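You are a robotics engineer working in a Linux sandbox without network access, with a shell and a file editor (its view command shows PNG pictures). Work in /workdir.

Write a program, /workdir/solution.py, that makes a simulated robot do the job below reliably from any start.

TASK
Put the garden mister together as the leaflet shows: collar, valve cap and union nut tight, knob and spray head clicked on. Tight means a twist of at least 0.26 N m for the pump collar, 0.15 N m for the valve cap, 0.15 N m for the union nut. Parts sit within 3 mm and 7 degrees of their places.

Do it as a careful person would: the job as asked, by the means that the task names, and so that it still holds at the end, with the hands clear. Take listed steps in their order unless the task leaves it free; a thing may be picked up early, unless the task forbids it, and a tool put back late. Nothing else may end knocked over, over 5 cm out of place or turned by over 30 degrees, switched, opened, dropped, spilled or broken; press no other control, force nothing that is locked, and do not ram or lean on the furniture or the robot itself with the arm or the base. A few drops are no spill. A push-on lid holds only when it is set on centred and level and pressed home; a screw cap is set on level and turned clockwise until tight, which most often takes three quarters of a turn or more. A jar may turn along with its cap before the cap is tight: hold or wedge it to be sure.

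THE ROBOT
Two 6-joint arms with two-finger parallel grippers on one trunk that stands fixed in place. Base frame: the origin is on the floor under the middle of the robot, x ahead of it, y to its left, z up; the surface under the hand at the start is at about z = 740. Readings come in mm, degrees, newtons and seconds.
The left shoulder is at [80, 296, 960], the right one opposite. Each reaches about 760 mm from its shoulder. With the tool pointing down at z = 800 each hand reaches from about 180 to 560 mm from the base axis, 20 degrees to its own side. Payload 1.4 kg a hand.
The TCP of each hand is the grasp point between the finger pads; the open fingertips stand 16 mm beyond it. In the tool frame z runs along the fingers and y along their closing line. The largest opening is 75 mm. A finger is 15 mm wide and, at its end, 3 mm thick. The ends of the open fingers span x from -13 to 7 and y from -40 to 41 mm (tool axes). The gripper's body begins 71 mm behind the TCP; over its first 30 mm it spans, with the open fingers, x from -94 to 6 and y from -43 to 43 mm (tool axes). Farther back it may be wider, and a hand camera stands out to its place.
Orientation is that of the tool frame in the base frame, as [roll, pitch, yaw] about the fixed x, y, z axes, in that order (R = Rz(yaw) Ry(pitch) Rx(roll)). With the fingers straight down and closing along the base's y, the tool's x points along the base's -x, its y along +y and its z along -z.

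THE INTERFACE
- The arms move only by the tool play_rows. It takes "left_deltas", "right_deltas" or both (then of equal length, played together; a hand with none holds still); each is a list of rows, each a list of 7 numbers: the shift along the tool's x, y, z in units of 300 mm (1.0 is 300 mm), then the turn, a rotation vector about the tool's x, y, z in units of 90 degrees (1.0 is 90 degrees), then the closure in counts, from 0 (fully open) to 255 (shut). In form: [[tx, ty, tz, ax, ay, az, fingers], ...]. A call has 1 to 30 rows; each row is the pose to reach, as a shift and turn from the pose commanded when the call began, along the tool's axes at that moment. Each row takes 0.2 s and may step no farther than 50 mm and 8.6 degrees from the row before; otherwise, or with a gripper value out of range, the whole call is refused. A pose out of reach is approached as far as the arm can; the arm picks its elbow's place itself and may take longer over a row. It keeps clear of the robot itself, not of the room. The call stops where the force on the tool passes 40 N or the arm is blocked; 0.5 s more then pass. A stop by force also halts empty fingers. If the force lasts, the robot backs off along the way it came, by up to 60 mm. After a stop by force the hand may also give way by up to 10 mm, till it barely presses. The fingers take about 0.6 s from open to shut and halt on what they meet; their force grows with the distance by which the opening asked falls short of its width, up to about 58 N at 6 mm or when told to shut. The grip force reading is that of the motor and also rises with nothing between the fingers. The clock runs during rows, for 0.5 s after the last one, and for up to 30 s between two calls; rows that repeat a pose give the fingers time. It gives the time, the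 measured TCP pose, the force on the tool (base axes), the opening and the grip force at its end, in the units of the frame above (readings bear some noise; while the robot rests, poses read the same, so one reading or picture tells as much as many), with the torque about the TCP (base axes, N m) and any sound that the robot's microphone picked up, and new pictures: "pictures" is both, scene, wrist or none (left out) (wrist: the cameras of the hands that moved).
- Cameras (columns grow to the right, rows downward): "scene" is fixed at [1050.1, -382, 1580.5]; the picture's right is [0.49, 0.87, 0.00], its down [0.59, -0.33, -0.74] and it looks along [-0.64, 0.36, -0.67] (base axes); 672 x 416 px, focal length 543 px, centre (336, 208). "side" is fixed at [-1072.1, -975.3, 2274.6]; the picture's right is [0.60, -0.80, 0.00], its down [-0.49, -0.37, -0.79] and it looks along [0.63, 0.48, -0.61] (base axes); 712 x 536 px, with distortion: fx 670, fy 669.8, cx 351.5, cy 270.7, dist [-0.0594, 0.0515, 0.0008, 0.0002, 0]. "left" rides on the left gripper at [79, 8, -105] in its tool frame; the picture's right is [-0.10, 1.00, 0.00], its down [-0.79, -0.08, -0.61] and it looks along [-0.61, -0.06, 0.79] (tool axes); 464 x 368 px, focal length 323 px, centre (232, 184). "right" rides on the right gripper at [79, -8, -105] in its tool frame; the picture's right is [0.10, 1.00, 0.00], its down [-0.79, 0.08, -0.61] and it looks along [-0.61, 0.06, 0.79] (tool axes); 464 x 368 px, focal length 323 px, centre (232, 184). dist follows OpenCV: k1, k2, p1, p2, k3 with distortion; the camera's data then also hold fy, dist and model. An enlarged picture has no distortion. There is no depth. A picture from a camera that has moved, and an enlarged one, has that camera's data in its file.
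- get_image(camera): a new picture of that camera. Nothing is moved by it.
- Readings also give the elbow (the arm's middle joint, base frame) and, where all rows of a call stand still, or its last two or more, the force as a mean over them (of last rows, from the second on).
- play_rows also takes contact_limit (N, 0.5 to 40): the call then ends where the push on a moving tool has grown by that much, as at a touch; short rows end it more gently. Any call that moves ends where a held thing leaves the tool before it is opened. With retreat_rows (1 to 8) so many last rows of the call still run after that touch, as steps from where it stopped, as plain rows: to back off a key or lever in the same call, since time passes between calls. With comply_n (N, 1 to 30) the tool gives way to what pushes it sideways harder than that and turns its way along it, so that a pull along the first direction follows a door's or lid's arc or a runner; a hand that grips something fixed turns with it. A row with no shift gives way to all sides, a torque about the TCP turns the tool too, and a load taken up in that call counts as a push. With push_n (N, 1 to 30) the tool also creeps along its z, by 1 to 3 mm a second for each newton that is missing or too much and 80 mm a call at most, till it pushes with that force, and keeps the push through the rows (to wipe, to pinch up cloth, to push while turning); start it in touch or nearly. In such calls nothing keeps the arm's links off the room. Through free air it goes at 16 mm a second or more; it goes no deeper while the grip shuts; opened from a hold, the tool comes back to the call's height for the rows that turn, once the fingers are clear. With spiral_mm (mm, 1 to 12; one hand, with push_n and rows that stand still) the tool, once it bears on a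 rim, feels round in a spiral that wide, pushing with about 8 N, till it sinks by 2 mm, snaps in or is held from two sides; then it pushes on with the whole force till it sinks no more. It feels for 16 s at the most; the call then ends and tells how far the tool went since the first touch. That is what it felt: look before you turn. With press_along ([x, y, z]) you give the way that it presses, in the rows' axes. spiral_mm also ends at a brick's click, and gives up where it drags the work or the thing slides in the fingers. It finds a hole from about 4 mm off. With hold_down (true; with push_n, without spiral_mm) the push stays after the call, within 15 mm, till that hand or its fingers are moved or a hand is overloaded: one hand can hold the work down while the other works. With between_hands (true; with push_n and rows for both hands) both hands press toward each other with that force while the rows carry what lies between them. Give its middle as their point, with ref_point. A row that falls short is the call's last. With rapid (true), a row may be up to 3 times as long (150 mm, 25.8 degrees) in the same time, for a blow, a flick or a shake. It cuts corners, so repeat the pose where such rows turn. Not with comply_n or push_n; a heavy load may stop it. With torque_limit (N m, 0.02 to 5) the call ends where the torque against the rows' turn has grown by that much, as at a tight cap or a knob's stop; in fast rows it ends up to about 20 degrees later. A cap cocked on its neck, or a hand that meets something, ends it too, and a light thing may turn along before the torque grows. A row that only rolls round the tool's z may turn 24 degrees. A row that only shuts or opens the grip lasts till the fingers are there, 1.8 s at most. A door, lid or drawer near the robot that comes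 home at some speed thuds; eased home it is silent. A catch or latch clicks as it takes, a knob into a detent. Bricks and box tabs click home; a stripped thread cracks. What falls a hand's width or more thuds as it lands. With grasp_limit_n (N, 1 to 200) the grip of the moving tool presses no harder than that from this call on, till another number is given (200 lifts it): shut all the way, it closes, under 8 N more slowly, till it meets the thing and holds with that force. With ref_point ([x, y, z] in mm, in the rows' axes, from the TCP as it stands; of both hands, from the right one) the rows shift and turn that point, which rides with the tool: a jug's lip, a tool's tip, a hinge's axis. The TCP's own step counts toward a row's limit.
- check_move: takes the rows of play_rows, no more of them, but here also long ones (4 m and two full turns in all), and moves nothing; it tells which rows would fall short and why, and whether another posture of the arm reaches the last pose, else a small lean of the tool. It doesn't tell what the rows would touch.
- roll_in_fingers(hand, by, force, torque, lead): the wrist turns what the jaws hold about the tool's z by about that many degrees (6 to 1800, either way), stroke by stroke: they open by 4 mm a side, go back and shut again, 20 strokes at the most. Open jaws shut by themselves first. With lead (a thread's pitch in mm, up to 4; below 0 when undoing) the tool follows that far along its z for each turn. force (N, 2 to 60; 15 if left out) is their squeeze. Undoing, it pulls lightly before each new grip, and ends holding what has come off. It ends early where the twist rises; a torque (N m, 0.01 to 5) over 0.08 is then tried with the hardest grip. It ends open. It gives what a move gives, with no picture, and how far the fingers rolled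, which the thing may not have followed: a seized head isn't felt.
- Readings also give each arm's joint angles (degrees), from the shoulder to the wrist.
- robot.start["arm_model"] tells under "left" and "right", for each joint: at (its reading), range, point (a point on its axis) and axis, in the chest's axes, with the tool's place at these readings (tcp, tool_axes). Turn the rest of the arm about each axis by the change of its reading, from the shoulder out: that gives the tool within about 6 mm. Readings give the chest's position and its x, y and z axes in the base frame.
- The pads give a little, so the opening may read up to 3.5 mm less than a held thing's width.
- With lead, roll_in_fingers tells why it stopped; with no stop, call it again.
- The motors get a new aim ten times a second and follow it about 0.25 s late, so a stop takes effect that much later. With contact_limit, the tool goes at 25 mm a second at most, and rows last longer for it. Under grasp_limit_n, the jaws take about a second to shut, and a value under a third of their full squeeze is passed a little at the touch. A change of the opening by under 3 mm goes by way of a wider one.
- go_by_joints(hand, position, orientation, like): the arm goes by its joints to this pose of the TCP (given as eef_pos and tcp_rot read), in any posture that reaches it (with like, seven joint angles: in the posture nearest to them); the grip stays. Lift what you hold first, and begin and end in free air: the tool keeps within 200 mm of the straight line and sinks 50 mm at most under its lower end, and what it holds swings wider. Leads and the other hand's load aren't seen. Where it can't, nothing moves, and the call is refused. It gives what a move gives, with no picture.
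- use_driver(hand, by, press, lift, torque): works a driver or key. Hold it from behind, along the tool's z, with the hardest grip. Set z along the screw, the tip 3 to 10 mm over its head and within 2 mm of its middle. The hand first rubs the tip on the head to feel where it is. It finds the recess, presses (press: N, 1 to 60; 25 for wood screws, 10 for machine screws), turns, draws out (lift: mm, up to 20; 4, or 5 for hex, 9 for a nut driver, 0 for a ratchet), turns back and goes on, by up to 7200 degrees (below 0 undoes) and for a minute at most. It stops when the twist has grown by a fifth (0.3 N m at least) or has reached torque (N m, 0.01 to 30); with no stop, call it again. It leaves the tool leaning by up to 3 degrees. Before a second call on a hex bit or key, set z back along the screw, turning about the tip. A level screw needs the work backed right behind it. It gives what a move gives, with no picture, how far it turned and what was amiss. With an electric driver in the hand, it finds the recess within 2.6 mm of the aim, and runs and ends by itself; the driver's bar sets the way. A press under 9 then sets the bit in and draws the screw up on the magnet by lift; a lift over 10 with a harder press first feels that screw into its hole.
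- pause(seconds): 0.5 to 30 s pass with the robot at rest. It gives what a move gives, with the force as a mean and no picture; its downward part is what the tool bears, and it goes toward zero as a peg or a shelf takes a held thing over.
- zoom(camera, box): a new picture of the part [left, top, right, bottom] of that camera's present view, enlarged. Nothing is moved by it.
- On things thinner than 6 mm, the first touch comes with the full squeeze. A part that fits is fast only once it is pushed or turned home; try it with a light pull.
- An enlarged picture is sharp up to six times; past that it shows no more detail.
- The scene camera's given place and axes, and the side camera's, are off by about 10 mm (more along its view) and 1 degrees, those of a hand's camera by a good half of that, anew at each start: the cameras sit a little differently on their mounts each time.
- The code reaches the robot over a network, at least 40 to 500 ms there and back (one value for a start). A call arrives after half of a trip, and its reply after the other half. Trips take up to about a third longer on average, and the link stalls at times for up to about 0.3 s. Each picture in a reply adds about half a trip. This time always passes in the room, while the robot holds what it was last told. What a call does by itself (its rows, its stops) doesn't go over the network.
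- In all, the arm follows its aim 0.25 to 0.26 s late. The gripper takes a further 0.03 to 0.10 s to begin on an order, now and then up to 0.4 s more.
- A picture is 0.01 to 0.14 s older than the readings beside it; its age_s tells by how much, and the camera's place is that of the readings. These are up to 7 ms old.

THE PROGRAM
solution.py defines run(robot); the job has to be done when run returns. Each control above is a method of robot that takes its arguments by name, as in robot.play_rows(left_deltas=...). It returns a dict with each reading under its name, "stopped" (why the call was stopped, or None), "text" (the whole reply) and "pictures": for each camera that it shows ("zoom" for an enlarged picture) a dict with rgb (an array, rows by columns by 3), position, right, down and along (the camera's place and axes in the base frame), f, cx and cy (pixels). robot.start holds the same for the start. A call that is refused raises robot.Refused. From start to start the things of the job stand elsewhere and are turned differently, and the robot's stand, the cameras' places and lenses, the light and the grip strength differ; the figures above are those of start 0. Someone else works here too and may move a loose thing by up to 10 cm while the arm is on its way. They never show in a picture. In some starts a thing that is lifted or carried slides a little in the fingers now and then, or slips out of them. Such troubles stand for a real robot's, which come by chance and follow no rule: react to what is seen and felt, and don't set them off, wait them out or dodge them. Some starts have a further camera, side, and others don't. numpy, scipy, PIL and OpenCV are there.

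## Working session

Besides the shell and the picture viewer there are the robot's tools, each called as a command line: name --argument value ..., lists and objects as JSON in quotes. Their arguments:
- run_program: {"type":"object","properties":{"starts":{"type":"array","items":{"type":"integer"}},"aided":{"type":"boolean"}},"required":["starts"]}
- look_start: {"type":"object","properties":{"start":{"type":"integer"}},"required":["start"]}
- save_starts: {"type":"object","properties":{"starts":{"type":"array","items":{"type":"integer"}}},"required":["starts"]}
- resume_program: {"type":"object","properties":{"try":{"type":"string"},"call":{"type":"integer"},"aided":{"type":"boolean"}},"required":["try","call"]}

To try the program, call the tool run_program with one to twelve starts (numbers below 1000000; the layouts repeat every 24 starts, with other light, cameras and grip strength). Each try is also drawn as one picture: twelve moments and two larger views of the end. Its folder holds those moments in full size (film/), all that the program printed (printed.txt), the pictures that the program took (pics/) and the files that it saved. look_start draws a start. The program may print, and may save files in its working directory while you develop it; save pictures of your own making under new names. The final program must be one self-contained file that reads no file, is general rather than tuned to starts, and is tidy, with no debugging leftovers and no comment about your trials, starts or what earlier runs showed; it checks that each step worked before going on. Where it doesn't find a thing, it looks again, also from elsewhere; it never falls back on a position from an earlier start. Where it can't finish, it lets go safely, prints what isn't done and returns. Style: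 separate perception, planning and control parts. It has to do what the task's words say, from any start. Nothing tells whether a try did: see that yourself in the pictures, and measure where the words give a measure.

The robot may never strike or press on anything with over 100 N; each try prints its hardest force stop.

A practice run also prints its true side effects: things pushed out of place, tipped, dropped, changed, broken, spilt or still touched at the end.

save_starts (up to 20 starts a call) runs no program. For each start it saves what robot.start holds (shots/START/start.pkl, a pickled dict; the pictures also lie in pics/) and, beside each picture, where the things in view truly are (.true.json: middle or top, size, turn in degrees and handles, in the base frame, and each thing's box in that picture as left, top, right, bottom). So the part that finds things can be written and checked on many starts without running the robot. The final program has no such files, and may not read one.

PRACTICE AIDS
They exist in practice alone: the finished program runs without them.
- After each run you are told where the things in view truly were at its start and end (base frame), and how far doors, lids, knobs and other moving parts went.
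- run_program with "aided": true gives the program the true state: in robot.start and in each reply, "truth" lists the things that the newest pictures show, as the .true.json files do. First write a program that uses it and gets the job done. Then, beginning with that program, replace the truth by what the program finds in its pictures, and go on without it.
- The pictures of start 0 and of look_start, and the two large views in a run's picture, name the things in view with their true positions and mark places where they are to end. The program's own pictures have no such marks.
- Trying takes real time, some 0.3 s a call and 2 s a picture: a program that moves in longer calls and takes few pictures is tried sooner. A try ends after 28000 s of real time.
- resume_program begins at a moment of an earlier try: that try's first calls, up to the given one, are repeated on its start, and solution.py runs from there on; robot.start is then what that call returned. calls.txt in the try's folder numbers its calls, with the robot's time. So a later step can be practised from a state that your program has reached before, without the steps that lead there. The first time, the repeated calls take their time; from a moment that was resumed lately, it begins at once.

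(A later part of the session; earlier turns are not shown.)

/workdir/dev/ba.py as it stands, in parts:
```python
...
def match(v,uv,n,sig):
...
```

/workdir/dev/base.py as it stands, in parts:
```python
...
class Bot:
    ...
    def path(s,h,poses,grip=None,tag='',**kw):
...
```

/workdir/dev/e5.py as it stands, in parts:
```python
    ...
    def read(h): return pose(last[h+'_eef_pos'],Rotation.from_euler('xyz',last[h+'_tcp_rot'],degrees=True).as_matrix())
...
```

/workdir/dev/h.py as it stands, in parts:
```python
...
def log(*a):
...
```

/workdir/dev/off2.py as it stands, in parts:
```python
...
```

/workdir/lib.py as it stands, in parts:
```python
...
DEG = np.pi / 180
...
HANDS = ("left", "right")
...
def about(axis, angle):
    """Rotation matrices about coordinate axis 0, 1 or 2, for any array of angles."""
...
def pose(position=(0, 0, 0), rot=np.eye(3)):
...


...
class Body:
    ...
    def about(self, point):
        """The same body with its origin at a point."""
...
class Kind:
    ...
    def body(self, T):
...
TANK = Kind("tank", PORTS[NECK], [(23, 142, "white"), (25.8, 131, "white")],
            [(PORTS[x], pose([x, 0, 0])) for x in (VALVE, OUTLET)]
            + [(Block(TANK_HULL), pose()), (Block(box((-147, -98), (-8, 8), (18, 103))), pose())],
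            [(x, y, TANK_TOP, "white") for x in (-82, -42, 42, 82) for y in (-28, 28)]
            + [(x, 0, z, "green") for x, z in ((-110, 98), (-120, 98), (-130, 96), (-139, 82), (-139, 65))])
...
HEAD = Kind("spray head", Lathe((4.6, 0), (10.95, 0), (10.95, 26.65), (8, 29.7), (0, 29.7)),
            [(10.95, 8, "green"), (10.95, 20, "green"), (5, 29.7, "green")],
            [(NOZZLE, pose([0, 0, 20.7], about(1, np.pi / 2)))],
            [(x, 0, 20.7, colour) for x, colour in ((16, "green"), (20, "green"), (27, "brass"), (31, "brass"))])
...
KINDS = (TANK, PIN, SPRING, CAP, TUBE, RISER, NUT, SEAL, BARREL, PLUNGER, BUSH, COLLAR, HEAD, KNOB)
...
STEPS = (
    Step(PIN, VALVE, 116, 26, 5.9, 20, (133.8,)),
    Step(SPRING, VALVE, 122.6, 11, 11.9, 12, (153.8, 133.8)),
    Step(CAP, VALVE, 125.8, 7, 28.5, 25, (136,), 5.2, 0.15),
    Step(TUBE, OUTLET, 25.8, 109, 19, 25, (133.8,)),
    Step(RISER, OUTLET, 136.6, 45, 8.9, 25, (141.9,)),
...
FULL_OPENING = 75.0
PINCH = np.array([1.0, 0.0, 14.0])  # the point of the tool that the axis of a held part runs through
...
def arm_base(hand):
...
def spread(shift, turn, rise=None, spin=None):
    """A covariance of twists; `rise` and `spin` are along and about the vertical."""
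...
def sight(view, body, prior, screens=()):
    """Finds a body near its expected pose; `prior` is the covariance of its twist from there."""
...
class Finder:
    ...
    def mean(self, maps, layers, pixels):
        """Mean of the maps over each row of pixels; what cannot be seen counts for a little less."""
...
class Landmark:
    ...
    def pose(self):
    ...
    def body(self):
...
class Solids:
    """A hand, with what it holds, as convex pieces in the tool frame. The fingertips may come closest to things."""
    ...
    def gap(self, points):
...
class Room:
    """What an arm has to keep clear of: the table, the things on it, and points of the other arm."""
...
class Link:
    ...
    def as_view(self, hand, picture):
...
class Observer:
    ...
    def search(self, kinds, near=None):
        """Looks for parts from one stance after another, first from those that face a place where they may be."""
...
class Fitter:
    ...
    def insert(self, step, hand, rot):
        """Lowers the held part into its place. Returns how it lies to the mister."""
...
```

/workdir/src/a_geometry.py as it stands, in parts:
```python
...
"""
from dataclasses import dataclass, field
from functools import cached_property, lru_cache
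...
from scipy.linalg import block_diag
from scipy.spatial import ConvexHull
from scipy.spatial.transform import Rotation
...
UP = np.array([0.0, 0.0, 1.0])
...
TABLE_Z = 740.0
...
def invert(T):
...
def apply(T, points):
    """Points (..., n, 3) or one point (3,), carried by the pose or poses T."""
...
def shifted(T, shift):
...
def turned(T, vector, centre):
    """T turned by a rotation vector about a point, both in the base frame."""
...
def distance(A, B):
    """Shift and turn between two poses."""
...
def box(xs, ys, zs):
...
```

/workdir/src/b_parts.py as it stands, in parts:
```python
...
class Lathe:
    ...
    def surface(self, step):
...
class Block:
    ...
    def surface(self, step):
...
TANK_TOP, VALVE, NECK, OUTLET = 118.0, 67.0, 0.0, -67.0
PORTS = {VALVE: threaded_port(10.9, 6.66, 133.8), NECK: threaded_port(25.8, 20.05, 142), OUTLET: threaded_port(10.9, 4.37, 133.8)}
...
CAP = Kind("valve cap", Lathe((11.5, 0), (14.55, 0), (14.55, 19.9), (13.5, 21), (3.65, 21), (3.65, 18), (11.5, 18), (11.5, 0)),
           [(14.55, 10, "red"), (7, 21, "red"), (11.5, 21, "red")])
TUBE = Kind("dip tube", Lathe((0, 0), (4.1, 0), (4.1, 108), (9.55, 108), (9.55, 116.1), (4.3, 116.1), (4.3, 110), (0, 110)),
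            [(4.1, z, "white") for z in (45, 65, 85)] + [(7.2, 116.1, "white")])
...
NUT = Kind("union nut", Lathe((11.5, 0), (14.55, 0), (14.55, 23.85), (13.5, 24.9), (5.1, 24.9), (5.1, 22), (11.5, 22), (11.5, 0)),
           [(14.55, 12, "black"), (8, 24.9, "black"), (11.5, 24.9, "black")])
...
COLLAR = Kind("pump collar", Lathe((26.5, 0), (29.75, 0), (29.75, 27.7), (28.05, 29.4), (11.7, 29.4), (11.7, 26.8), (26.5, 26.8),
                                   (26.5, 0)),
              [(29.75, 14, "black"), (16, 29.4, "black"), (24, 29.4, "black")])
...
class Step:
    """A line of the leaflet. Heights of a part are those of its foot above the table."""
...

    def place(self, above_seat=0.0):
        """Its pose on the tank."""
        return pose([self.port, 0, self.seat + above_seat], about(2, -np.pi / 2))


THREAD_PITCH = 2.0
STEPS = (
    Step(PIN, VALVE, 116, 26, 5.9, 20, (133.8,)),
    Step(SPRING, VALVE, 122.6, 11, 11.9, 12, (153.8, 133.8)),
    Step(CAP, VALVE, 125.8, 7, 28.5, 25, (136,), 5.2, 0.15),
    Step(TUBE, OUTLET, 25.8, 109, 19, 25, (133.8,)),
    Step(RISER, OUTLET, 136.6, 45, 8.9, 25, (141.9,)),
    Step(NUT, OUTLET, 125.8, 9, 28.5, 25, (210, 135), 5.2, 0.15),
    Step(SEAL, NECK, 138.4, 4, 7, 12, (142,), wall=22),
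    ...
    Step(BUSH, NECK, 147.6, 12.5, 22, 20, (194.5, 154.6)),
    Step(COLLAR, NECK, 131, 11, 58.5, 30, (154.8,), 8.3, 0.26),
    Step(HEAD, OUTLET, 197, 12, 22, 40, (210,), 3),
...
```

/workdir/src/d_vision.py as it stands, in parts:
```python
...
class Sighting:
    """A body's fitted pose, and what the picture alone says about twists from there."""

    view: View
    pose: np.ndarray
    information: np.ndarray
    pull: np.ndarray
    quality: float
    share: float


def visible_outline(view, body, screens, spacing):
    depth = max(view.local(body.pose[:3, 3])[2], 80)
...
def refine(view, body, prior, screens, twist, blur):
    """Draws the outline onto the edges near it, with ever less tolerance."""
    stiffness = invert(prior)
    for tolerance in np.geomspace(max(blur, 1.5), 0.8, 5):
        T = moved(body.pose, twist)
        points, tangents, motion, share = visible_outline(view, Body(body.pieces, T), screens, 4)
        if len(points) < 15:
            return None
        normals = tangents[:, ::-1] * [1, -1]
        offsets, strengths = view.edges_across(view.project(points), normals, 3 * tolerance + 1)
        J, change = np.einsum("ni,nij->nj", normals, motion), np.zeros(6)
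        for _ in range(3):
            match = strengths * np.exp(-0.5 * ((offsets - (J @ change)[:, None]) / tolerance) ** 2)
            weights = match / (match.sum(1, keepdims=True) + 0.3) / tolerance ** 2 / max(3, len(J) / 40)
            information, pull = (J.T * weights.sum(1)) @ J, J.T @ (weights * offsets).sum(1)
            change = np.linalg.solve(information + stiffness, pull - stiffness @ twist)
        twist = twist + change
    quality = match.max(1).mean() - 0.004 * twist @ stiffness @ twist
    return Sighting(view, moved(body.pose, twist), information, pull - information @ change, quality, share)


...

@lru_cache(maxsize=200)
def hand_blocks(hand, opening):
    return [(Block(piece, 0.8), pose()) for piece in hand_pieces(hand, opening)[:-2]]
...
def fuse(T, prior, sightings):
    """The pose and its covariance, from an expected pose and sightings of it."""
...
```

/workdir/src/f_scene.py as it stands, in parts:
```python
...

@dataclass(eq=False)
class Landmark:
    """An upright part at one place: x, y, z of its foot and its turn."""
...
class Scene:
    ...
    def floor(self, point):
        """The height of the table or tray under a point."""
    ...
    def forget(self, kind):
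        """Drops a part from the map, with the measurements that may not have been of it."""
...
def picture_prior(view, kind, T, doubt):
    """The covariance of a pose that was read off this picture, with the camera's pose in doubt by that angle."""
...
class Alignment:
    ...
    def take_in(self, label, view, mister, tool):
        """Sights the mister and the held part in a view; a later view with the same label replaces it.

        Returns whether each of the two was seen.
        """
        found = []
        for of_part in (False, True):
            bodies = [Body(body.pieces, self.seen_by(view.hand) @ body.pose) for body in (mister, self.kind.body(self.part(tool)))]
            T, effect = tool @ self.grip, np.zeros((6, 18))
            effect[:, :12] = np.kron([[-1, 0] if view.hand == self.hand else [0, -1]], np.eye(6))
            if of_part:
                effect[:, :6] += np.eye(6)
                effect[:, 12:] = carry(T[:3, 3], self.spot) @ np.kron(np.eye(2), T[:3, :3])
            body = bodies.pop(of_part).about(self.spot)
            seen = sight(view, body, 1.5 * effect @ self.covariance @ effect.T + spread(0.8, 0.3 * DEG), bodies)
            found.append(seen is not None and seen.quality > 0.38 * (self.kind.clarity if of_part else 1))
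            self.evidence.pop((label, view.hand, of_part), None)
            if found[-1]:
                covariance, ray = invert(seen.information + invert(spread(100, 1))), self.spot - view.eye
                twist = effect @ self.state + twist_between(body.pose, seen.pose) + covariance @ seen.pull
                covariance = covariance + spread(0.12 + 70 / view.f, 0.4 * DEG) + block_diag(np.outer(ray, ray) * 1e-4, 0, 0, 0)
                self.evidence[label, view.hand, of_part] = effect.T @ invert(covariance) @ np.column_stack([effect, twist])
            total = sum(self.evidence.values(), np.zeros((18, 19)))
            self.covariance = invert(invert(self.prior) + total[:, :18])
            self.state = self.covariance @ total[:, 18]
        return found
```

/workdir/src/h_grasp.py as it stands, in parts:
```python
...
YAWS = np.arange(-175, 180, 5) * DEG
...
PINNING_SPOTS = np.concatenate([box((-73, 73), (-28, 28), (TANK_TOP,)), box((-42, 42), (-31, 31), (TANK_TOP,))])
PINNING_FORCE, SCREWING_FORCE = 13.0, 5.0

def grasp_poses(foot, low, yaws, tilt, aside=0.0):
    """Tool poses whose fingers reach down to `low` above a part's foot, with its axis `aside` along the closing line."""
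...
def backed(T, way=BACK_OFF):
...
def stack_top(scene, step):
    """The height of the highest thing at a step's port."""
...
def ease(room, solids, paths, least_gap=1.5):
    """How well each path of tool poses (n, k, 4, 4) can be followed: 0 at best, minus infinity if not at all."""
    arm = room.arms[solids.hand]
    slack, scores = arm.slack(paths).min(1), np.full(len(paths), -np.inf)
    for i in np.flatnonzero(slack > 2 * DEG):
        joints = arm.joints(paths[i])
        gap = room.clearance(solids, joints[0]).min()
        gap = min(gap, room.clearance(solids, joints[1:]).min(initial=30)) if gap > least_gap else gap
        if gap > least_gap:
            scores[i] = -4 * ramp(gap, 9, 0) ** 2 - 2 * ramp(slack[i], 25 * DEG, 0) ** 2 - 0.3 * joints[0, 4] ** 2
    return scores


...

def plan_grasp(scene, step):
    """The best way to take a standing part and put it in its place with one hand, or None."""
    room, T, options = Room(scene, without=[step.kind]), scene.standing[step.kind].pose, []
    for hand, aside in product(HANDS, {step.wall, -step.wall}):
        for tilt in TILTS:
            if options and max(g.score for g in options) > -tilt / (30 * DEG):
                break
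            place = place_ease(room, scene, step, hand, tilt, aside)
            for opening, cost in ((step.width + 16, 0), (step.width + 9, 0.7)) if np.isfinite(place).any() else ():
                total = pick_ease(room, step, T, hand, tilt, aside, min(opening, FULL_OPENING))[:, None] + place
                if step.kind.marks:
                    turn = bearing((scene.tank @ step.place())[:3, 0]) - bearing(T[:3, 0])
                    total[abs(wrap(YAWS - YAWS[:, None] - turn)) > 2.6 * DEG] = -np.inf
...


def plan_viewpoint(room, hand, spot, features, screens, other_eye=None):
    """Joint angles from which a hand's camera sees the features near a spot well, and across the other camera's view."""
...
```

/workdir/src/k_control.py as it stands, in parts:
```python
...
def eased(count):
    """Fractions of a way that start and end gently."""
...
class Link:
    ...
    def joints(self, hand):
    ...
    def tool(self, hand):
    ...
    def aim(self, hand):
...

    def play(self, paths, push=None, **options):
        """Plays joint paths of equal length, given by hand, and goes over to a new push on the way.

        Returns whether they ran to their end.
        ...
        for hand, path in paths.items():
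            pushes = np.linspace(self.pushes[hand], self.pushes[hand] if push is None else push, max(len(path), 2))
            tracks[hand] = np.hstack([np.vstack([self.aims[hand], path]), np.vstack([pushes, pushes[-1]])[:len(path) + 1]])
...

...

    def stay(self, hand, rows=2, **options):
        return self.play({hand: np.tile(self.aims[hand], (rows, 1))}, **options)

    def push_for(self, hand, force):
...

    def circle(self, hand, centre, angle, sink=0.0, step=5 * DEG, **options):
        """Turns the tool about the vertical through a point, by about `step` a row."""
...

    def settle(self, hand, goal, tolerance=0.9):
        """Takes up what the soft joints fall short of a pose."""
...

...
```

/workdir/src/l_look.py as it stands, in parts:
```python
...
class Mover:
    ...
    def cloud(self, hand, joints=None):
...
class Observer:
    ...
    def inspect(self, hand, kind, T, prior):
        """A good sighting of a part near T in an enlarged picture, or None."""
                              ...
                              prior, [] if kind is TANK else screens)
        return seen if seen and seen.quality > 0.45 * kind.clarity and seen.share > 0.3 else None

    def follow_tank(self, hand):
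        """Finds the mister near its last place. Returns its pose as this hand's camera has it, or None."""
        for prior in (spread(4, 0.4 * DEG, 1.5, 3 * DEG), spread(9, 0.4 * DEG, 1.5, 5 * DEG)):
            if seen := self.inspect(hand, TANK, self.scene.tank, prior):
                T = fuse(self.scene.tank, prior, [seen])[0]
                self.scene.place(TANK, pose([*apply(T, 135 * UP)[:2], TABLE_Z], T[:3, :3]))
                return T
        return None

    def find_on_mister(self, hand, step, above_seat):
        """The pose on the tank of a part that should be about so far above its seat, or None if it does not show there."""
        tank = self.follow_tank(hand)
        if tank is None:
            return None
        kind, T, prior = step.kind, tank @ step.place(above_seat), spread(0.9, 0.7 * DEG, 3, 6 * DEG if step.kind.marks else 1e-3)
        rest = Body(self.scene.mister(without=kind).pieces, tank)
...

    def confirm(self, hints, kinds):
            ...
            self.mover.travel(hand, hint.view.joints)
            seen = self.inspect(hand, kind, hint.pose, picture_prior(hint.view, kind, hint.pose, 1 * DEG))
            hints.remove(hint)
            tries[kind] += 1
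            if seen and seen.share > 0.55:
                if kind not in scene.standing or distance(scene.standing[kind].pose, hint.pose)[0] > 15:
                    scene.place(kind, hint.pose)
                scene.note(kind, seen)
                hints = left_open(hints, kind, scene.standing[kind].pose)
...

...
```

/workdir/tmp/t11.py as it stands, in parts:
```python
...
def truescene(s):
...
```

```bash
cd /workdir && rm -f tmp/v.png; python3 tmp/mont.py tmp/v.png 3 0.85 runs/031_start3/ov/0115_* runs/031_start3/ov/0118_* runs/031_start2/ov/0036_* runs/031_start3/ov/0923_* runs/031_start5/ov/0995_* runs/031_start3/ov/0594_*; ls runs/031_start3/pics | head -3; ls runs/031_start3/pics | wc -l; sed -n 40,122p src/d_vision.py
```

```text
000_left.json
000_left.png
000_right.json
386
class View:
    """A hand camera's picture, with the camera's best known pose and the bodies that may hide things in it."""

    def __init__(self, picture, hand, joints, camera, screens=()):
        self.hand, self.joints, self.camera, self.screens = hand, joints, camera, list(screens)
        self.f, self.centre = picture["f"], np.array([picture["cx"], picture["cy"]]) - 0.5
        self.picture = picture
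        self.image = cv2.GaussianBlur(np.asarray(picture["rgb"], np.float32), (0, 0), 0.7)
        self.size = np.array(self.image.shape[1::-1])

    @property
    def eye(self):
        return self.camera[:3, 3]

    def move_to(self, camera):
        """Corrects the camera's pose; the hands in the picture go along."""
        change = camera @ invert(self.camera)
        self.camera, self.screens = camera, [Body(body.pieces, change @ body.pose) for body in self.screens]

    def local(self, points):
        return (points - self.eye) @ self.camera[:3, :3]

    def project(self, points):
        local = self.local(points)
        return self.centre + self.f * local[..., :2] / np.maximum(local[..., 2:], 1.0)

    def rays(self, pixels):
        flat = (pixels - self.centre) / self.f
        return np.concatenate([flat, np.ones_like(flat[..., :1])], -1) @ self.camera[:3, :3].T

    def frames(self, pixels, margin=3):
        return ((pixels > margin) & (pixels < self.size - 1 - margin)).all(-1)

    def shows(self, points, screens=()):
        seen = self.frames(self.project(points))
        for body in [*self.screens, *screens]:
            if seen.any():
                seen[seen] = ~body.blocks(self.eye, points[seen])
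        return seen

    def pixel_motion(self, points, origin):
        """How the pixels of points move with a twist about the origin: (n, 2, 6)."""
        local, axes = self.local(points), self.camera[:3, :3].T
        shift = self.f / local[:, 2, None, None] * (axes[:2] - (local[:, :2] / local[:, 2:])[:, :, None] * axes[2])
        return np.concatenate([shift, np.cross((points - origin)[:, None], shift)], -1)

    def edges_across(self, pixels, normals, reach, count=4):
        """The offsets and strengths of the strongest edges along each normal."""
        steps = np.arange(-int(reach) - 2, int(reach) + 3.0)
        lines = pixels[:, None] + steps[:, None] * normals[:, None]
        along = normals[:, None, ::-1] * [1, -1]
        values = np.mean([cv2.remap(self.image, (lines + k * along).astype(np.float32), None, cv2.INTER_LINEAR,
                                    borderMode=cv2.BORDER_REPLICATE) for k in (-1.5, 0, 1.5)], 0)
        change = (values[:, 2:] - values[:, :-2]) / 2
        slope = np.linalg.norm(change, axis=-1)
        before, here, after = slope[:, :-2], slope[:, 1:-1], slope[:, 2:]
        peak = (here > before) & (here >= after)
        offsets = steps[2:-2] + peak * 0.5 * (before - after) / np.minimum(before - 2 * here + after, -1e-6)
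        strengths = peak * saturate(np.linalg.norm(change / (values[:, 1:-1] + 25), axis=-1)[:, 1:-1])
        best = np.argsort(-strengths, 1)[:, :count]
        return np.take_along_axis(offsets, best, 1), np.take_along_axis(strengths, best, 1)

    @cached_property
    def edge_maps(self):
        """For eight directions of the normal: how much of an edge there is at each pixel."""
        gx, gy = (cv2.Sobel(self.image, cv2.CV_32F, *order) / 8 / (self.image + 25) for order in ((1, 0), (0, 1)))
        xx, xy, yy = (gx * gx).sum(-1), (gx * gy).sum(-1), (gy * gy).sum(-1)
        maps = []
        for angle in np.arange(8) * np.pi / 8:
            c, s = float(np.cos(angle)), float(np.sin(angle))
            across = c * c * xx + 2 * c * s * xy + s * s * yy
            maps.append(across / (across + 4 * (xx + yy - across) + EDGE_CONTRAST ** 2))
        return maps

    def widened_edge_maps(self, width):
        kernel = np.ones((int(width) | 1,) * 2, np.uint8)
        return np.stack([cv2.GaussianBlur(cv2.dilate(m, kernel), (0, 0), 0.35 * width) for m in self.edge_maps])


def direction_bins(tangents):
    return np.round(np.arctan2(tangents[..., 0], -tangents[..., 1]) / (np.pi / 8)).astype(int) % 8
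```

View /workdir/tmp/v.png

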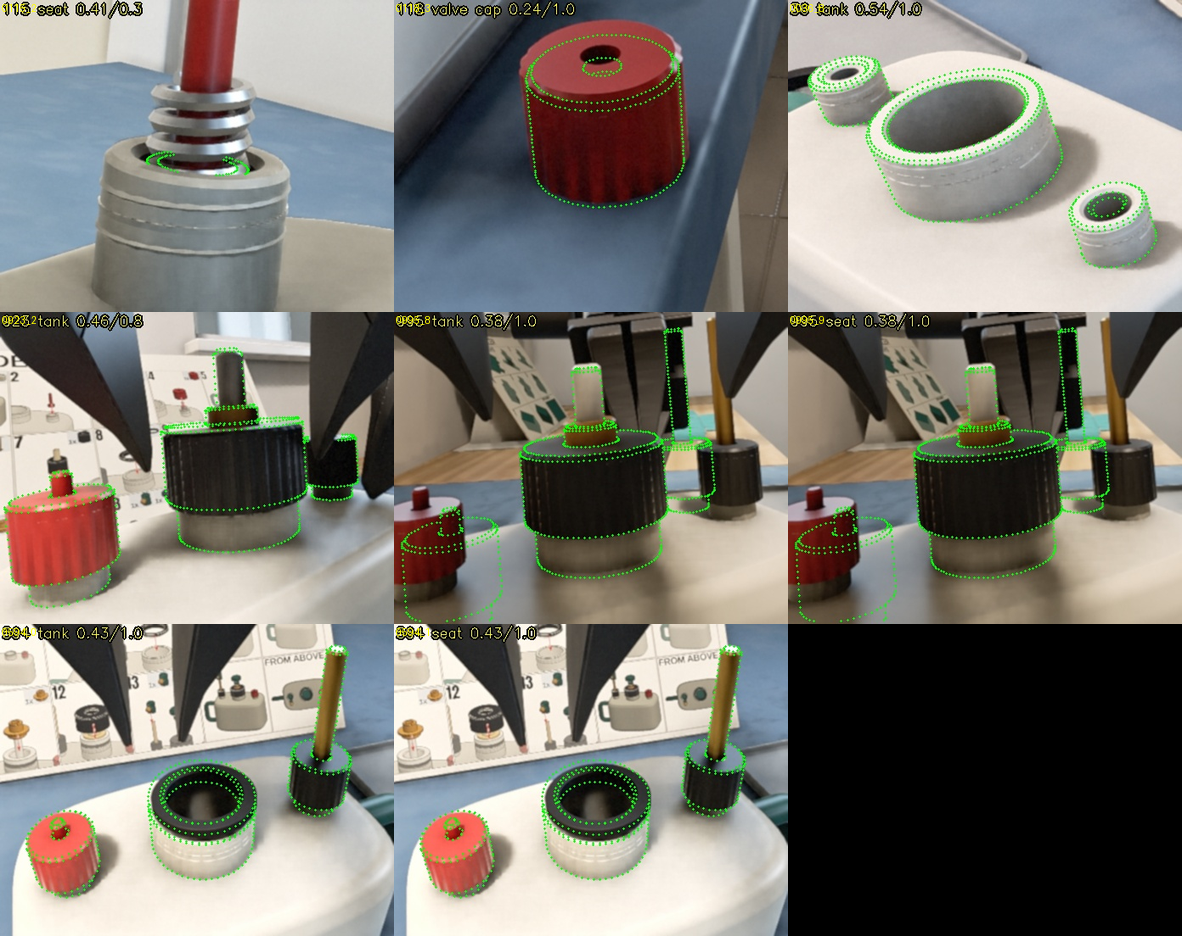

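```bash
cd /workdir && cat > tmp/ck.py <<'E'
import sys,os,json,pickle,io,re,glob,time
sys.path.insert(0,'/workdir')
from lib import *
import lib
from PIL import Image
np.set_printoptions(suppress=True,linewidth=200,precision=1)
class Up(pickle.Unpickler):
    def persistent_load(s,p): return None if p[0]=='robot' else KINDS[p[1]] if p[0]=='kind' else STEPS[p[1]] if p[0]=='step' else getattr(lib,p[1])
def load(path): return Up(open(path,'rb')).load()[1]
def pic(d,n,name='zoom'):
    f=glob.glob(f'{d}/pics/{n:03d}_{name}*.png')[0]; j=json.load(open(f[:-3]+'json')); j['rgb']=np.array(Image.open(f).convert('RGB')); return j
E
ls runs/031_start2/pics | sed -n 40,43p; cat > tmp/t20.py <<'E'
from ck import *
for d in sorted(glob.glob('/workdir/runs/03[01]_*')):
    job=load(d+'/ck_survey.pkl'); m=re.search(r'\[(\d+)\] inspect (\w+) tank',open(d+'/log.txt').read()); n,h=int(m[1]),m[2]
    v=job.link.as_view(h,pic(d,n)); v.screens=[]; T=job.scene.tank
    print(d[-10:],[round(sight(v,TANK.body(U),spread(4,.5*DEG,2,4*DEG)).quality,2) for U in (T,T@pose(rot=about(2,np.pi)))])
E
cd tmp; python3 t20.py 2>&1 | tail -9; cat > t21.py <<'E'
from t11 import *
for s in range(12):
    sc=truescene(s); o=[]
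    for k in KINDS[1:]:
        p=sc.standing[k].state; r=min(np.linalg.norm((p[:3]-arm_base(h)-sc.arms[h].errors[6:9])[:2]) for h in HANDS)
        if r>630: o.append(f'{k.name.split()[-1]} {r:.0f} ({p[0]:.0f},{p[1]:.0f})'+(f' yaw {p[3]/DEG:.0f}' if k is HEAD else ''))
    print(s,'; '.join(o), 'leaf',sc.leaflet[:2,3].round())
E
python3 t21.py 2>&1 | grep -v "^   off"
```

```text
029_zoom.png
032_zoom.json
032_zoom.png
034_zoom.json
Traceback (most recent call last):
  File "/workdir/tmp/t20.py", line 4, in <module>
    v=job.link.as_view(h,pic(d,n)); v.screens=[]; T=job.scene.tank
                         ~~~^^^^^
  File "/workdir/tmp/ck.py", line 11, in pic
    f=glob.glob(f'{d}/pics/{n:03d}_{name}*.png')[0]; j=json.load(open(f[:-3]+'json')); j['rgb']=np.array(Image.open(f).convert('RGB')); return j
      ~~~~~~~~~~~~~~~~~~~~~~~~~~~~~~~~~~~~~~~~~~^^^
IndexError: list index out of range
0  leaf [720.  95.]
1 head 733 (794,-289) yaw 120 leaf [759.  24.]
2 cap 648 (687,-492) leaf [717.  -0.]
3  leaf [704.  36.]
4  leaf [629.  21.]
5  leaf [674.  66.]
6 barrel 646 (696,370); plunger 648 (669,-61) leaf [800.  -3.]
7  leaf [713.  85.]
8  leaf [632.   3.]
9  leaf [644. 128.]
10 plunger 642 (659,73); knob 726 (784,338) leaf [746. -55.]
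11 bush 651 (662,64) leaf [719.  94.]
```

```bash
cd /workdir && ls runs/031_start2/pics | sed -n 44,60p | tr '\n' ' '; grep -n "inspect" runs/031_start2/log.txt | head -4 | cut -c1-60; sed -n 22,38p runs/031_start2/calls.txt | tr '\n' ';'; ls shots/1/ shots/10/pics 2>/dev/null | head
```

```text
034_zoom.png 037_zoom.json 037_zoom.png 039_zoom.json 039_zoom.png 041_zoom.json 041_zoom.png 042_zoom.json 042_zoom.png 044_zoom.json 044_zoom.png 046_zoom.json 046_zoom.png 048_zoom.json 048_zoom.png 051_zoom.json 051_zoom.png 1:[23] inspect left neck seal [564.8 230.5 742. ] 0.84/0.9 [
2:[25] inspect right union nut [ 493.7 -425.9  742. ] 0.74/1
3:[27] inspect right spray head [ 553.3 -432.5  742. ] 0.78/
4:[29] inspect right valve cap [ 688.  -489.6  742. ] 0.82/1
22 58.3 s play_rows;23 58.3 s zoom;24 62.5 s play_rows;25 62.5 s zoom;26 66.6 s play_rows;27 66.7 s zoom;28 69.2 s play_rows;29 69.2 s zoom;30 71.7 s play_rows;31 71.8 s zoom;32 75.0 s play_rows;33 75.1 s zoom;34 76.5 s play_rows;35 76.6 s zoom;36 76.9 s zoom;37 77.2 s zoom;38 80.3 s play_rows;shots/1/:
pics
start.pkl

shots/10/pics:
000_left.json
000_left.png
000_left.true.json
000_right.json
000_right.png
```

```bash
cd /workdir && rm -f tmp/v.png; python3 tmp/mont.py tmp/v.png 2 0.9 shots/1/pics/000_scene.png shots/10/pics/000_scene.png 2>&1 | tail -1; python3 - <<'E'
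import json,glob
for s in range(12):
    names={}
    for f in glob.glob(f'/workdir/shots/{s}/pics/*.true.json'):
        j=json.load(open(f)); j=j if isinstance(j,list) else j.get('things',j)
        for t in j: names[t['name']]=t
    print(s,[(n,[round(x) for x in t['centre']]) for n,t in names.items() if not any(w in n for w in ('tank','seal','pump','valve','bush','tube','riser','union','spray','tray','leaflet'))])
E
```

```text
0 []
1 []
2 []
3 []
4 []
5 []
6 []
7 []
8 []
9 []
10 []
11 []
```

View /workdir/tmp/v.png

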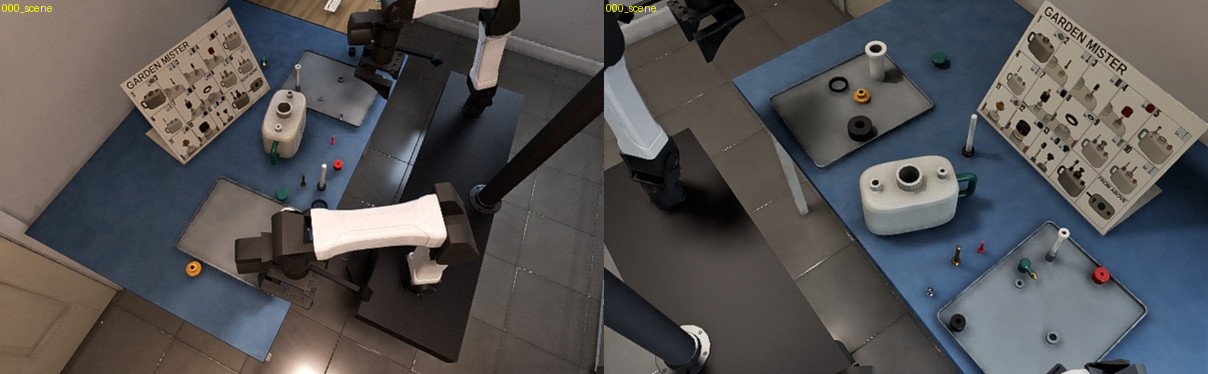

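```bash
cd /workdir && python3 - <<'E'
import re
# ---------- parts
p='src/b_parts.py'; s=open(p).read()
s=s.replace('''    def place(self, above_seat=0.0):''','''    @property
    def pitch(self):
        """How far a screwed part sinks per radian."""
        return self.rest / THREAD_TURN

    def place(self, above_seat=0.0):''')
s=s.replace("THREAD_PITCH = 2.0\n","THREAD_TURN = 915 * DEG  # from resting on the thread to tight\n")
s=s.replace("Step(CAP, VALVE, 125.8, 7, 28.5, 25, (136,), 5.2, 0.15)","Step(CAP, VALVE, 125.9, 7, 28.5, 25, (136,), 5.1, 0.15)")
s=s.replace("Step(NUT, OUTLET, 125.8, 9, 28.5, 25, (210, 135), 5.2, 0.15)","Step(NUT, OUTLET, 125.9, 9, 28.5, 25, (210, 135), 5.1, 0.15)")
s=s.replace("(154.8,), 8.3, 0.26)","(154.8,), 7.8, 0.26)").replace("Step(COLLAR, NECK, 131,","Step(COLLAR, NECK, 131.3,")
open(p,'w').write(s)
# ---------- vision
p='src/d_vision.py'; s=open(p).read()
s=s.replace('''    quality: float
    share: float
''','''    quality: float
    share: float
    points: np.ndarray
    matches: np.ndarray
''')
s=s.replace("pull - information @ change, quality, share)","pull - information @ change, quality, share, points, match.max(1))")
s=s.replace('''@lru_cache(maxsize=200)
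def hand_blocks''','''def convincing(seen, kind):
    """Whether a sighting is good. Of the mister, each port in view has to fit, though its black parts show faintly."""
    if not seen or kind is not TANK:
        return bool(seen) and seen.quality > 0.45 * kind.clarity and seen.share > 0.2
    along = apply(invert(seen.pose), seen.points)[:, 0]
    ports = [matches.mean() for port in PORTS if len(matches := seen.matches[abs(along - port) < 33]) > 20]
    return seen.quality > 0.36 and len(ports) > 1 and min(ports) > 0.27


@lru_cache(maxsize=200)
def hand_blocks''')
open(p,'w').write(s)
p='src/f_scene.py'; s=open(p).read()
s=s.replace("seen.quality > 0.38 * (self.kind.clarity if of_part else 1))","seen.quality > (0.38 * self.kind.clarity if of_part else 0.33))")
open(p,'w').write(s)
# ---------- look
p='src/l_look.py'; s=open(p).read()
s=s.replace("        return seen if seen and seen.quality > 0.45 * kind.clarity and seen.share > 0.3 else None\n","        return seen if convincing(seen, kind) else None\n")
i=s.index('    def follow_tank('); j=s.index('    def find_on_mister(')
s=s[:i]+'''    def follow_tank(self, hand):
        """Finds the mister, ever farther from its last place. Returns its pose as this hand's camera has it, or None."""
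        close = spread(4, 0.4 * DEG, 1.5, 3 * DEG)
        for prior in (close, spread(8, 0.4 * DEG, 1.5, 10 * DEG), spread(35, 0.4 * DEG, 1.5, 5 * DEG)):
            seen = self.inspect(hand, TANK, self.scene.tank, prior)
            T = seen and fuse(self.scene.tank, prior, [seen])[0]
            if seen and prior is not close:
                seen = self.inspect(hand, TANK, T, close)
                T = seen and fuse(T, close, [seen])[0]
            if seen:
                self.scene.place(TANK, pose([*apply(T, 135 * UP)[:2], TABLE_Z], T[:3, :3]))
                return T
        return None

'''+s[j:]
s=s.replace('''            seen = self.inspect(hand, kind, hint.pose, picture_prior(hint.view, kind, hint.pose, 1 * DEG))
''','''            prior = picture_prior(hint.view, kind, hint.pose, 1 * DEG)
            sightings = [self.inspect(hand, kind, hint.pose @ pose(rot=about(2, turn)), prior)
                         for turn in ((0, np.pi) if kind is TANK else (0,))]
            seen = max(filter(None, sightings), key=lambda s: s.quality, default=None)
''')
s=s.replace('''                if kind not in scene.standing or distance(scene.standing[kind].pose, hint.pose)[0] > 15:
                    scene.place(kind, hint.pose)
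''','''                shift, turn = distance(scene.standing[kind].pose, seen.pose) if kind in scene.standing else (np.inf, 0)
                if shift > 20 or kind.marks and turn > 20 * DEG:
                    scene.forget(kind)
                    scene.place(kind, seen.pose)
''')
open(p,'w').write(s)
# ---------- control
p='src/k_control.py'; s=open(p).read()
s=s.replace('''    def play(self, paths, push=None, **options):
        """Plays joint paths of equal length, given by hand, and goes over to a new push on the way.
''','''    def play(self, paths, new_pushes=None, **options):
        """Plays joint paths of equal length and goes over to new pushes on the way; both are given by hand.
''')
s=s.replace("self.pushes[hand] if push is None else push, max(len(path), 2))","(new_pushes or self.pushes).get(hand), max(len(path), 2))")
s=s.replace('''    def stay(self, hand, rows=2, **options):
        return self.play({hand: np.tile(self.aims[hand], (rows, 1))}, **options)
''','''    def stay(self, hand, rows=2, push=None, **options):
        return self.play({hand: np.tile(self.aims[hand], (rows, 1))}, None if push is None else {hand: push}, **options)
''')
i=s.index('    def circle('); j=s.index('    def settle(')
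s=s[:i]+'''    def circle(self, hand, centre, angle, sink=0.0, new_pushes=None, **options):
        """Turns the tool about the vertical through a point. A hand that only gets a new push holds still."""
        start, fractions = self.aim(hand), np.append(eased(int(abs(angle) / (6 * DEG)) + 1), 1)
        poses = np.array([shifted(turned(start, t * angle * UP, centre), -t * sink * UP) for t in fractions])
        paths = {h: np.tile(self.aims[h], (len(poses), 1)) for h in new_pushes or ()}
        return self.play({**paths, hand: self.arms[hand].joints(poses)}, new_pushes, **options)

'''+s[j:]
open(p,'w').write(s)
# ---------- planning
p='src/h_grasp.py'; s=open(p).read()
i=s.index('@dataclass\nclass Grasp:'); j=s.index('@dataclass\nclass Pinning:')
s=s[:i]+s[j:]
i=s.index('def plan_grasp('); j=s.index('def plan_viewpoint(')
s=s[:i]+s[j:]
s=s.replace("slack > 2 * DEG):","slack > 1 * DEG):")
s=s.replace("PINNING_FORCE, SCREWING_FORCE = 13.0, 5.0","PINNING_FORCE, SCREWING_FORCE = 15.0, 4.0")
s=s.rstrip('\n')+'\n'
open(p,'w').write(s)
E
cat > src/i_carry.py <<'E'


# ======================================================================================
# Planning: how to carry a part to the mister, if need be by way of the table
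# ======================================================================================

SPINS = pose(np.zeros((len(YAWS), 3)), about(2, YAWS))
PUTTING_SPOTS = box(np.arange(320, 621, 20), np.arange(-480, 481, 20), (0,))


@dataclass(frozen=True)
class Hold:
    """A way to have a part between the fingers. With a `roll` about their length they reach it from farther off."""

    hand: str
    tilt: float
    low: float
    aside: float = 0.0
    roll: float = 0.0

    @property
    def tools(self):
        """The tool's poses in the part's axes, all around it."""
        return SPINS @ grasp_poses(np.zeros(3), self.low, 0, self.tilt, self.aside) @ turned(pose(), self.roll * UP, PINCH)

    @property
    def cost(self):
        return abs(self.tilt) / (30 * DEG) + abs(self.roll) / (8 * DEG)


@dataclass
class Carry:
    hand: str
    opening: float
    tool: np.ndarray  # in the part's axes, when the fingers close
    grip: np.ndarray  # the part in the tool's axes, once they have
    goal: np.ndarray  # where the part goes
    score: float
    final: bool = True


class CarryPlanner:
    """Scores are given for each spin of the tool about the part's axis."""

    def __init__(self, scene, step):
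        self.scene, self.step, self.kind, self.room = scene, step, step.kind, Room(scene, without=[step.kind])
        self.seat = scene.tank @ step.place(step.rest * bool(step.twist))
        self.mister_scores = {}

    def holds(self, T, low):
        tilts = np.arange(0, 76, 5) if T[2, 2] > 0.9 else np.arange(60, 121, 10)
        return [Hold(hand, tilt * DEG, low, aside) for tilt in tilts for hand in HANDS for aside in {self.step.wall, -self.step.wall}]

    def on_mister(self, hold):
        if hold not in self.mister_scores:
            tools, rise = self.seat @ hold.tools, (stack_top(self.scene, self.step) + 25 - self.step.seat) * UP
            paths = np.stack([tools, shifted(tools, rise / 2), shifted(tools, rise), backed(tools, 20), backed(tools)], 1)
            self.mister_scores[hold] = ease(self.room, Solids(hold.hand, self.step.width + 9), paths)
        return self.mister_scores[hold]

    def on_table(self, hold, T, opening):
        tools, solids = T @ hold.tools, Solids(hold.hand, opening)
        lift = shifted(tools, lifting_height(self.kind) * UP)
        paths = np.stack([tools, backed(tools, 15), backed(tools, 40), backed(tools), lift], 1)
        paths[apply(tools, solids.corners[:16])[..., 2].min(-1) < self.scene.floor(T[:3, 3]) + 1] = pose()
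        return ease(self.room, solids, paths)

    def fits(self, hold, opening):
        """Zero for the spins at which the open fingers pass the part and the closing ones miss its nozzle."""
        kind, local = self.kind, invert(hold.tools)
        if Solids(hold.hand, opening).gap(apply(local[0], kind.shape.surface(5))) < 1:
            return np.full(len(YAWS), -np.inf)
        extras, fingers = kind.cloud[np.linalg.norm(kind.cloud[:, :2], axis=1) > kind.radius + 1], Solids(hold.hand, self.step.width)
        return np.array([-np.inf if len(extras) and fingers.gap(apply(T, extras)) < 2 else 0 for T in local])

    def takings(self, hold, T):
        """The openings with which a part at T can be taken, each with its scores."""
        for room, cost in ((24, 0),) * bool(hold.roll) + ((16, 0), (9, 0.7)):
            opening = min(self.step.width + room, FULL_OPENING)
            scores = self.on_table(hold, T, opening) - cost - hold.cost
            if np.isfinite(scores).any():
                yield opening, scores + self.fits(hold, opening)
                if scores.max() > -hold.cost - 0.7:
                    return

    def direct(self, T):
        """The best way to bring a part from T to the mister with one grip, or None."""
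        best = None
        for hold in self.holds(T, self.step.low):
            if best and best.score > -hold.cost:
                break
            place = self.on_mister(hold)
            for opening, take in self.takings(hold, T) if np.isfinite(place).any() else ():
                i, j = [(take + place).argmax()] * 2 if self.kind.marks else (take.argmax(), place.argmax())
                if take[i] + place[j] > (best.score if best else -np.inf):
                    grip = invert(hold.tools[i])
                    best = Carry(hold.hand, opening, hold.tools[i], grip, self.seat @ hold.tools[j] @ grip, take[i] + place[j])
        return best

    def spots(self, hand):
        """A few free places on the table: in easy reach of that hand, and of both."""
        spots = PUTTING_SPOTS + np.outer([self.scene.floor(spot) for spot in PUTTING_SPOTS], UP)
        free = cKDTree(self.room.points[:, :2]).query(spots[:, :2])[0] - self.kind.radius
        found = []
        for hands, reach in (([hand], 470), ([hand], 570), (HANDS, 470), ([hand], 370), (HANDS, 570)):
            off = np.max([abs(np.linalg.norm((spots - arm_base(h))[:, :2], axis=1) - reach) for h in hands], 0)
            found.append((np.minimum(free, 70) - 0.3 * off - 1000 * (free < 14)).argmax())
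        return [pose(spots[i]) for i in dict.fromkeys(found) if free[i] >= 14]

    def first_holds(self, T):
        """The best few (hold, opening, scores) with which the part can be taken at all."""
        high = max(self.step.low, self.kind.height - 8)
        level = self.holds(T, self.step.low) + self.holds(T, high) * (high > self.step.low + 2)
        rolled = [replace(hold, roll=side * roll * DEG) for roll in (12, 24, 36, 48) for side in (-1, 1)
                  for hold in self.holds(T, high) if 45 * DEG < hold.tilt < 72 * DEG]
        for holds in (level, rolled):
            found = [(hold, *taking) for hold in holds for taking in self.takings(hold, T) if np.isfinite(taking[1]).any()]
            if found:
                return sorted(found, key=lambda f: -f[2].max())[:5]
        return []

    def putting_downs(self, hold, opening, take):
        """Carries to free spots, each turned in a few ways, for a part that is taken with those scores."""
        turns = range(0, len(YAWS), 4) if self.kind.marks else [None]
        for spot in self.spots(hold.hand):
            for less in (0, 5, 10, 15) if hold.roll else (0,):
                after = replace(hold, roll=0.0, tilt=hold.tilt - less * DEG)
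                put = self.on_table(after, spot, opening) - less / 5
                if np.isfinite(put).any():
                    break
            for turn in turns:
                i = (take if turn is None else take + np.roll(put, -turn)).argmax()
                j = put.argmax() if turn is None else (i + turn) % len(YAWS)
                if np.isfinite(take[i] + put[j]):
                    grip = invert(after.tools[i])
                    yield Carry(hold.hand, opening, hold.tools[i], grip, spot @ after.tools[j] @ grip, take[i] + put[j], False)

    def by_way_of_table(self, T):
        """The best first leg of a way with a new grip in between, or None. The part may have to be put down again."""
        carries = sorted((c for found in self.first_holds(T) for c in self.putting_downs(*found)), key=lambda c: -c.score)
        tried, best, best_total = [], None, -np.inf
        for carry in carries:
            if carry.score - 1 < best_total or len(tried) > 24:
                break
            turn = 25 * DEG if self.kind.marks else np.inf
            if not any(shift < 1 and angle < turn for shift, angle in (distance(carry.goal, goal) for goal in tried)):
                tried.append(carry.goal)
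                onward = self.direct(carry.goal)
                if carry.score + (onward.score if onward else -50) > best_total:
                    best, best_total = carry, carry.score + (onward.score if onward else -50)
        return best and replace(best, score=best_total)


def lifting_height(kind):
    """The dip tube has to come out of a deep socket."""
    return 45 if kind is TUBE else 30


def plan_carry(scene, step):
    """The next leg of a loose part's way to the mister, or None."""
    planner, T = CarryPlanner(scene, step), scene.standing[step.kind].pose
    options = [planner.direct(T)]
    if not options[0] or options[0].score < -4.5 and step.kind is not TUBE:
        options.append(planner.by_way_of_table(T))
    return max(filter(None, options), key=lambda carry: carry.score + 0.5 * carry.final, default=None)
E
sed -i 's/^from dataclasses import dataclass, field$/from dataclasses import dataclass, field, replace/; s/^from scipy.spatial import ConvexHull$/from scipy.spatial import ConvexHull, cKDTree/; /^from itertools import product/d' src/a_geometry.py
cat > tmp/t22.py <<'E'
from t11 import *
for s in map(int,sys.argv[1:]):
    scene=truescene(s); out=[]; t=time.time()
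    for st in STEPS:
        for leg in range(3):
            t1=time.time(); c=plan_carry(scene,st)
            if not c: out.append(st.kind.name.split()[-1][:4]+':NONE'); break
            tilt=np.arccos(-c.tool[2,2])/DEG; roll=np.arcsin(c.tool[2,1])/DEG
            if c.score<-3.5 or not c.final or leg: out.append(f"{st.kind.name.split()[-1][:4]}:{c.hand[0]}{tilt:.0f}"+(f'r{roll:.0f}' if abs(roll)>1 else '')+f' {c.score:.1f}'+('' if c.final else f'->{c.goal[:2,3].round()} {time.time()-t1:.0f}s'))
            if c.final: break
            scene.place(st.kind,c.goal)
        del scene.standing[st.kind]; scene.fitted[st.kind]=st.place()
    print(s,f'{time.time()-t:.0f}s',' | '.join(out),flush=True)
E
./build.sh; cd tmp; (timeout 550 python3 t22.py 1 0 4 3 5 6 2>&1 | grep -v "^   off" | tail -12 > a.out &  timeout 550 python3 t22.py 10 8 11 9 7 2 2>&1 | grep -v "^   off" | tail -12 > b.out; wait); cat a.out b.out
```

```text
    t1=time.time(); c=plan_carry(scene,st)
                      ~~~~~~~~~~^^^^^^^^^^
  File "/workdir/lib.py", line 1613, in plan_carry
    options.append(planner.by_way_of_table(T))
                   ~~~~~~~~~~~~~~~~~~~~~~~^^^
  File "/workdir/lib.py", line 1589, in by_way_of_table
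    carries = sorted((c for found in self.first_holds(T) for c in self.putting_downs(*found)), key=lambda c: -c.score)
                                     ~~~~~~~~~~~~~~~~^^^
  File "/workdir/lib.py", line 1562, in first_holds
    level = self.holds(T, self.step.low) + self.holds(T, high) * (high > self.step.low + 2)
                                           ~~~~~~~~~~~~~~~~~~~~^~~~~~~~~~~~~~~~~~~~~~~~~~~~
TypeError: can't multiply sequence by non-int of type 'numpy.bool'
    t1=time.time(); c=plan_carry(scene,st)
                      ~~~~~~~~~~^^^^^^^^^^
  File "/workdir/lib.py", line 1613, in plan_carry
    options.append(planner.by_way_of_table(T))
                   ~~~~~~~~~~~~~~~~~~~~~~~^^^
  File "/workdir/lib.py", line 1589, in by_way_of_table
    carries = sorted((c for found in self.first_holds(T) for c in self.putting_downs(*found)), key=lambda c: -c.score)
                                     ~~~~~~~~~~~~~~~~^^^
  File "/workdir/lib.py", line 1562, in first_holds
    level = self.holds(T, self.step.low) + self.holds(T, high) * (high > self.step.low + 2)
                                           ~~~~~~~~~~~~~~~~~~~~^~~~~~~~~~~~~~~~~~~~~~~~~~~~
TypeError: can't multiply sequence by non-int of type 'numpy.bool'
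```

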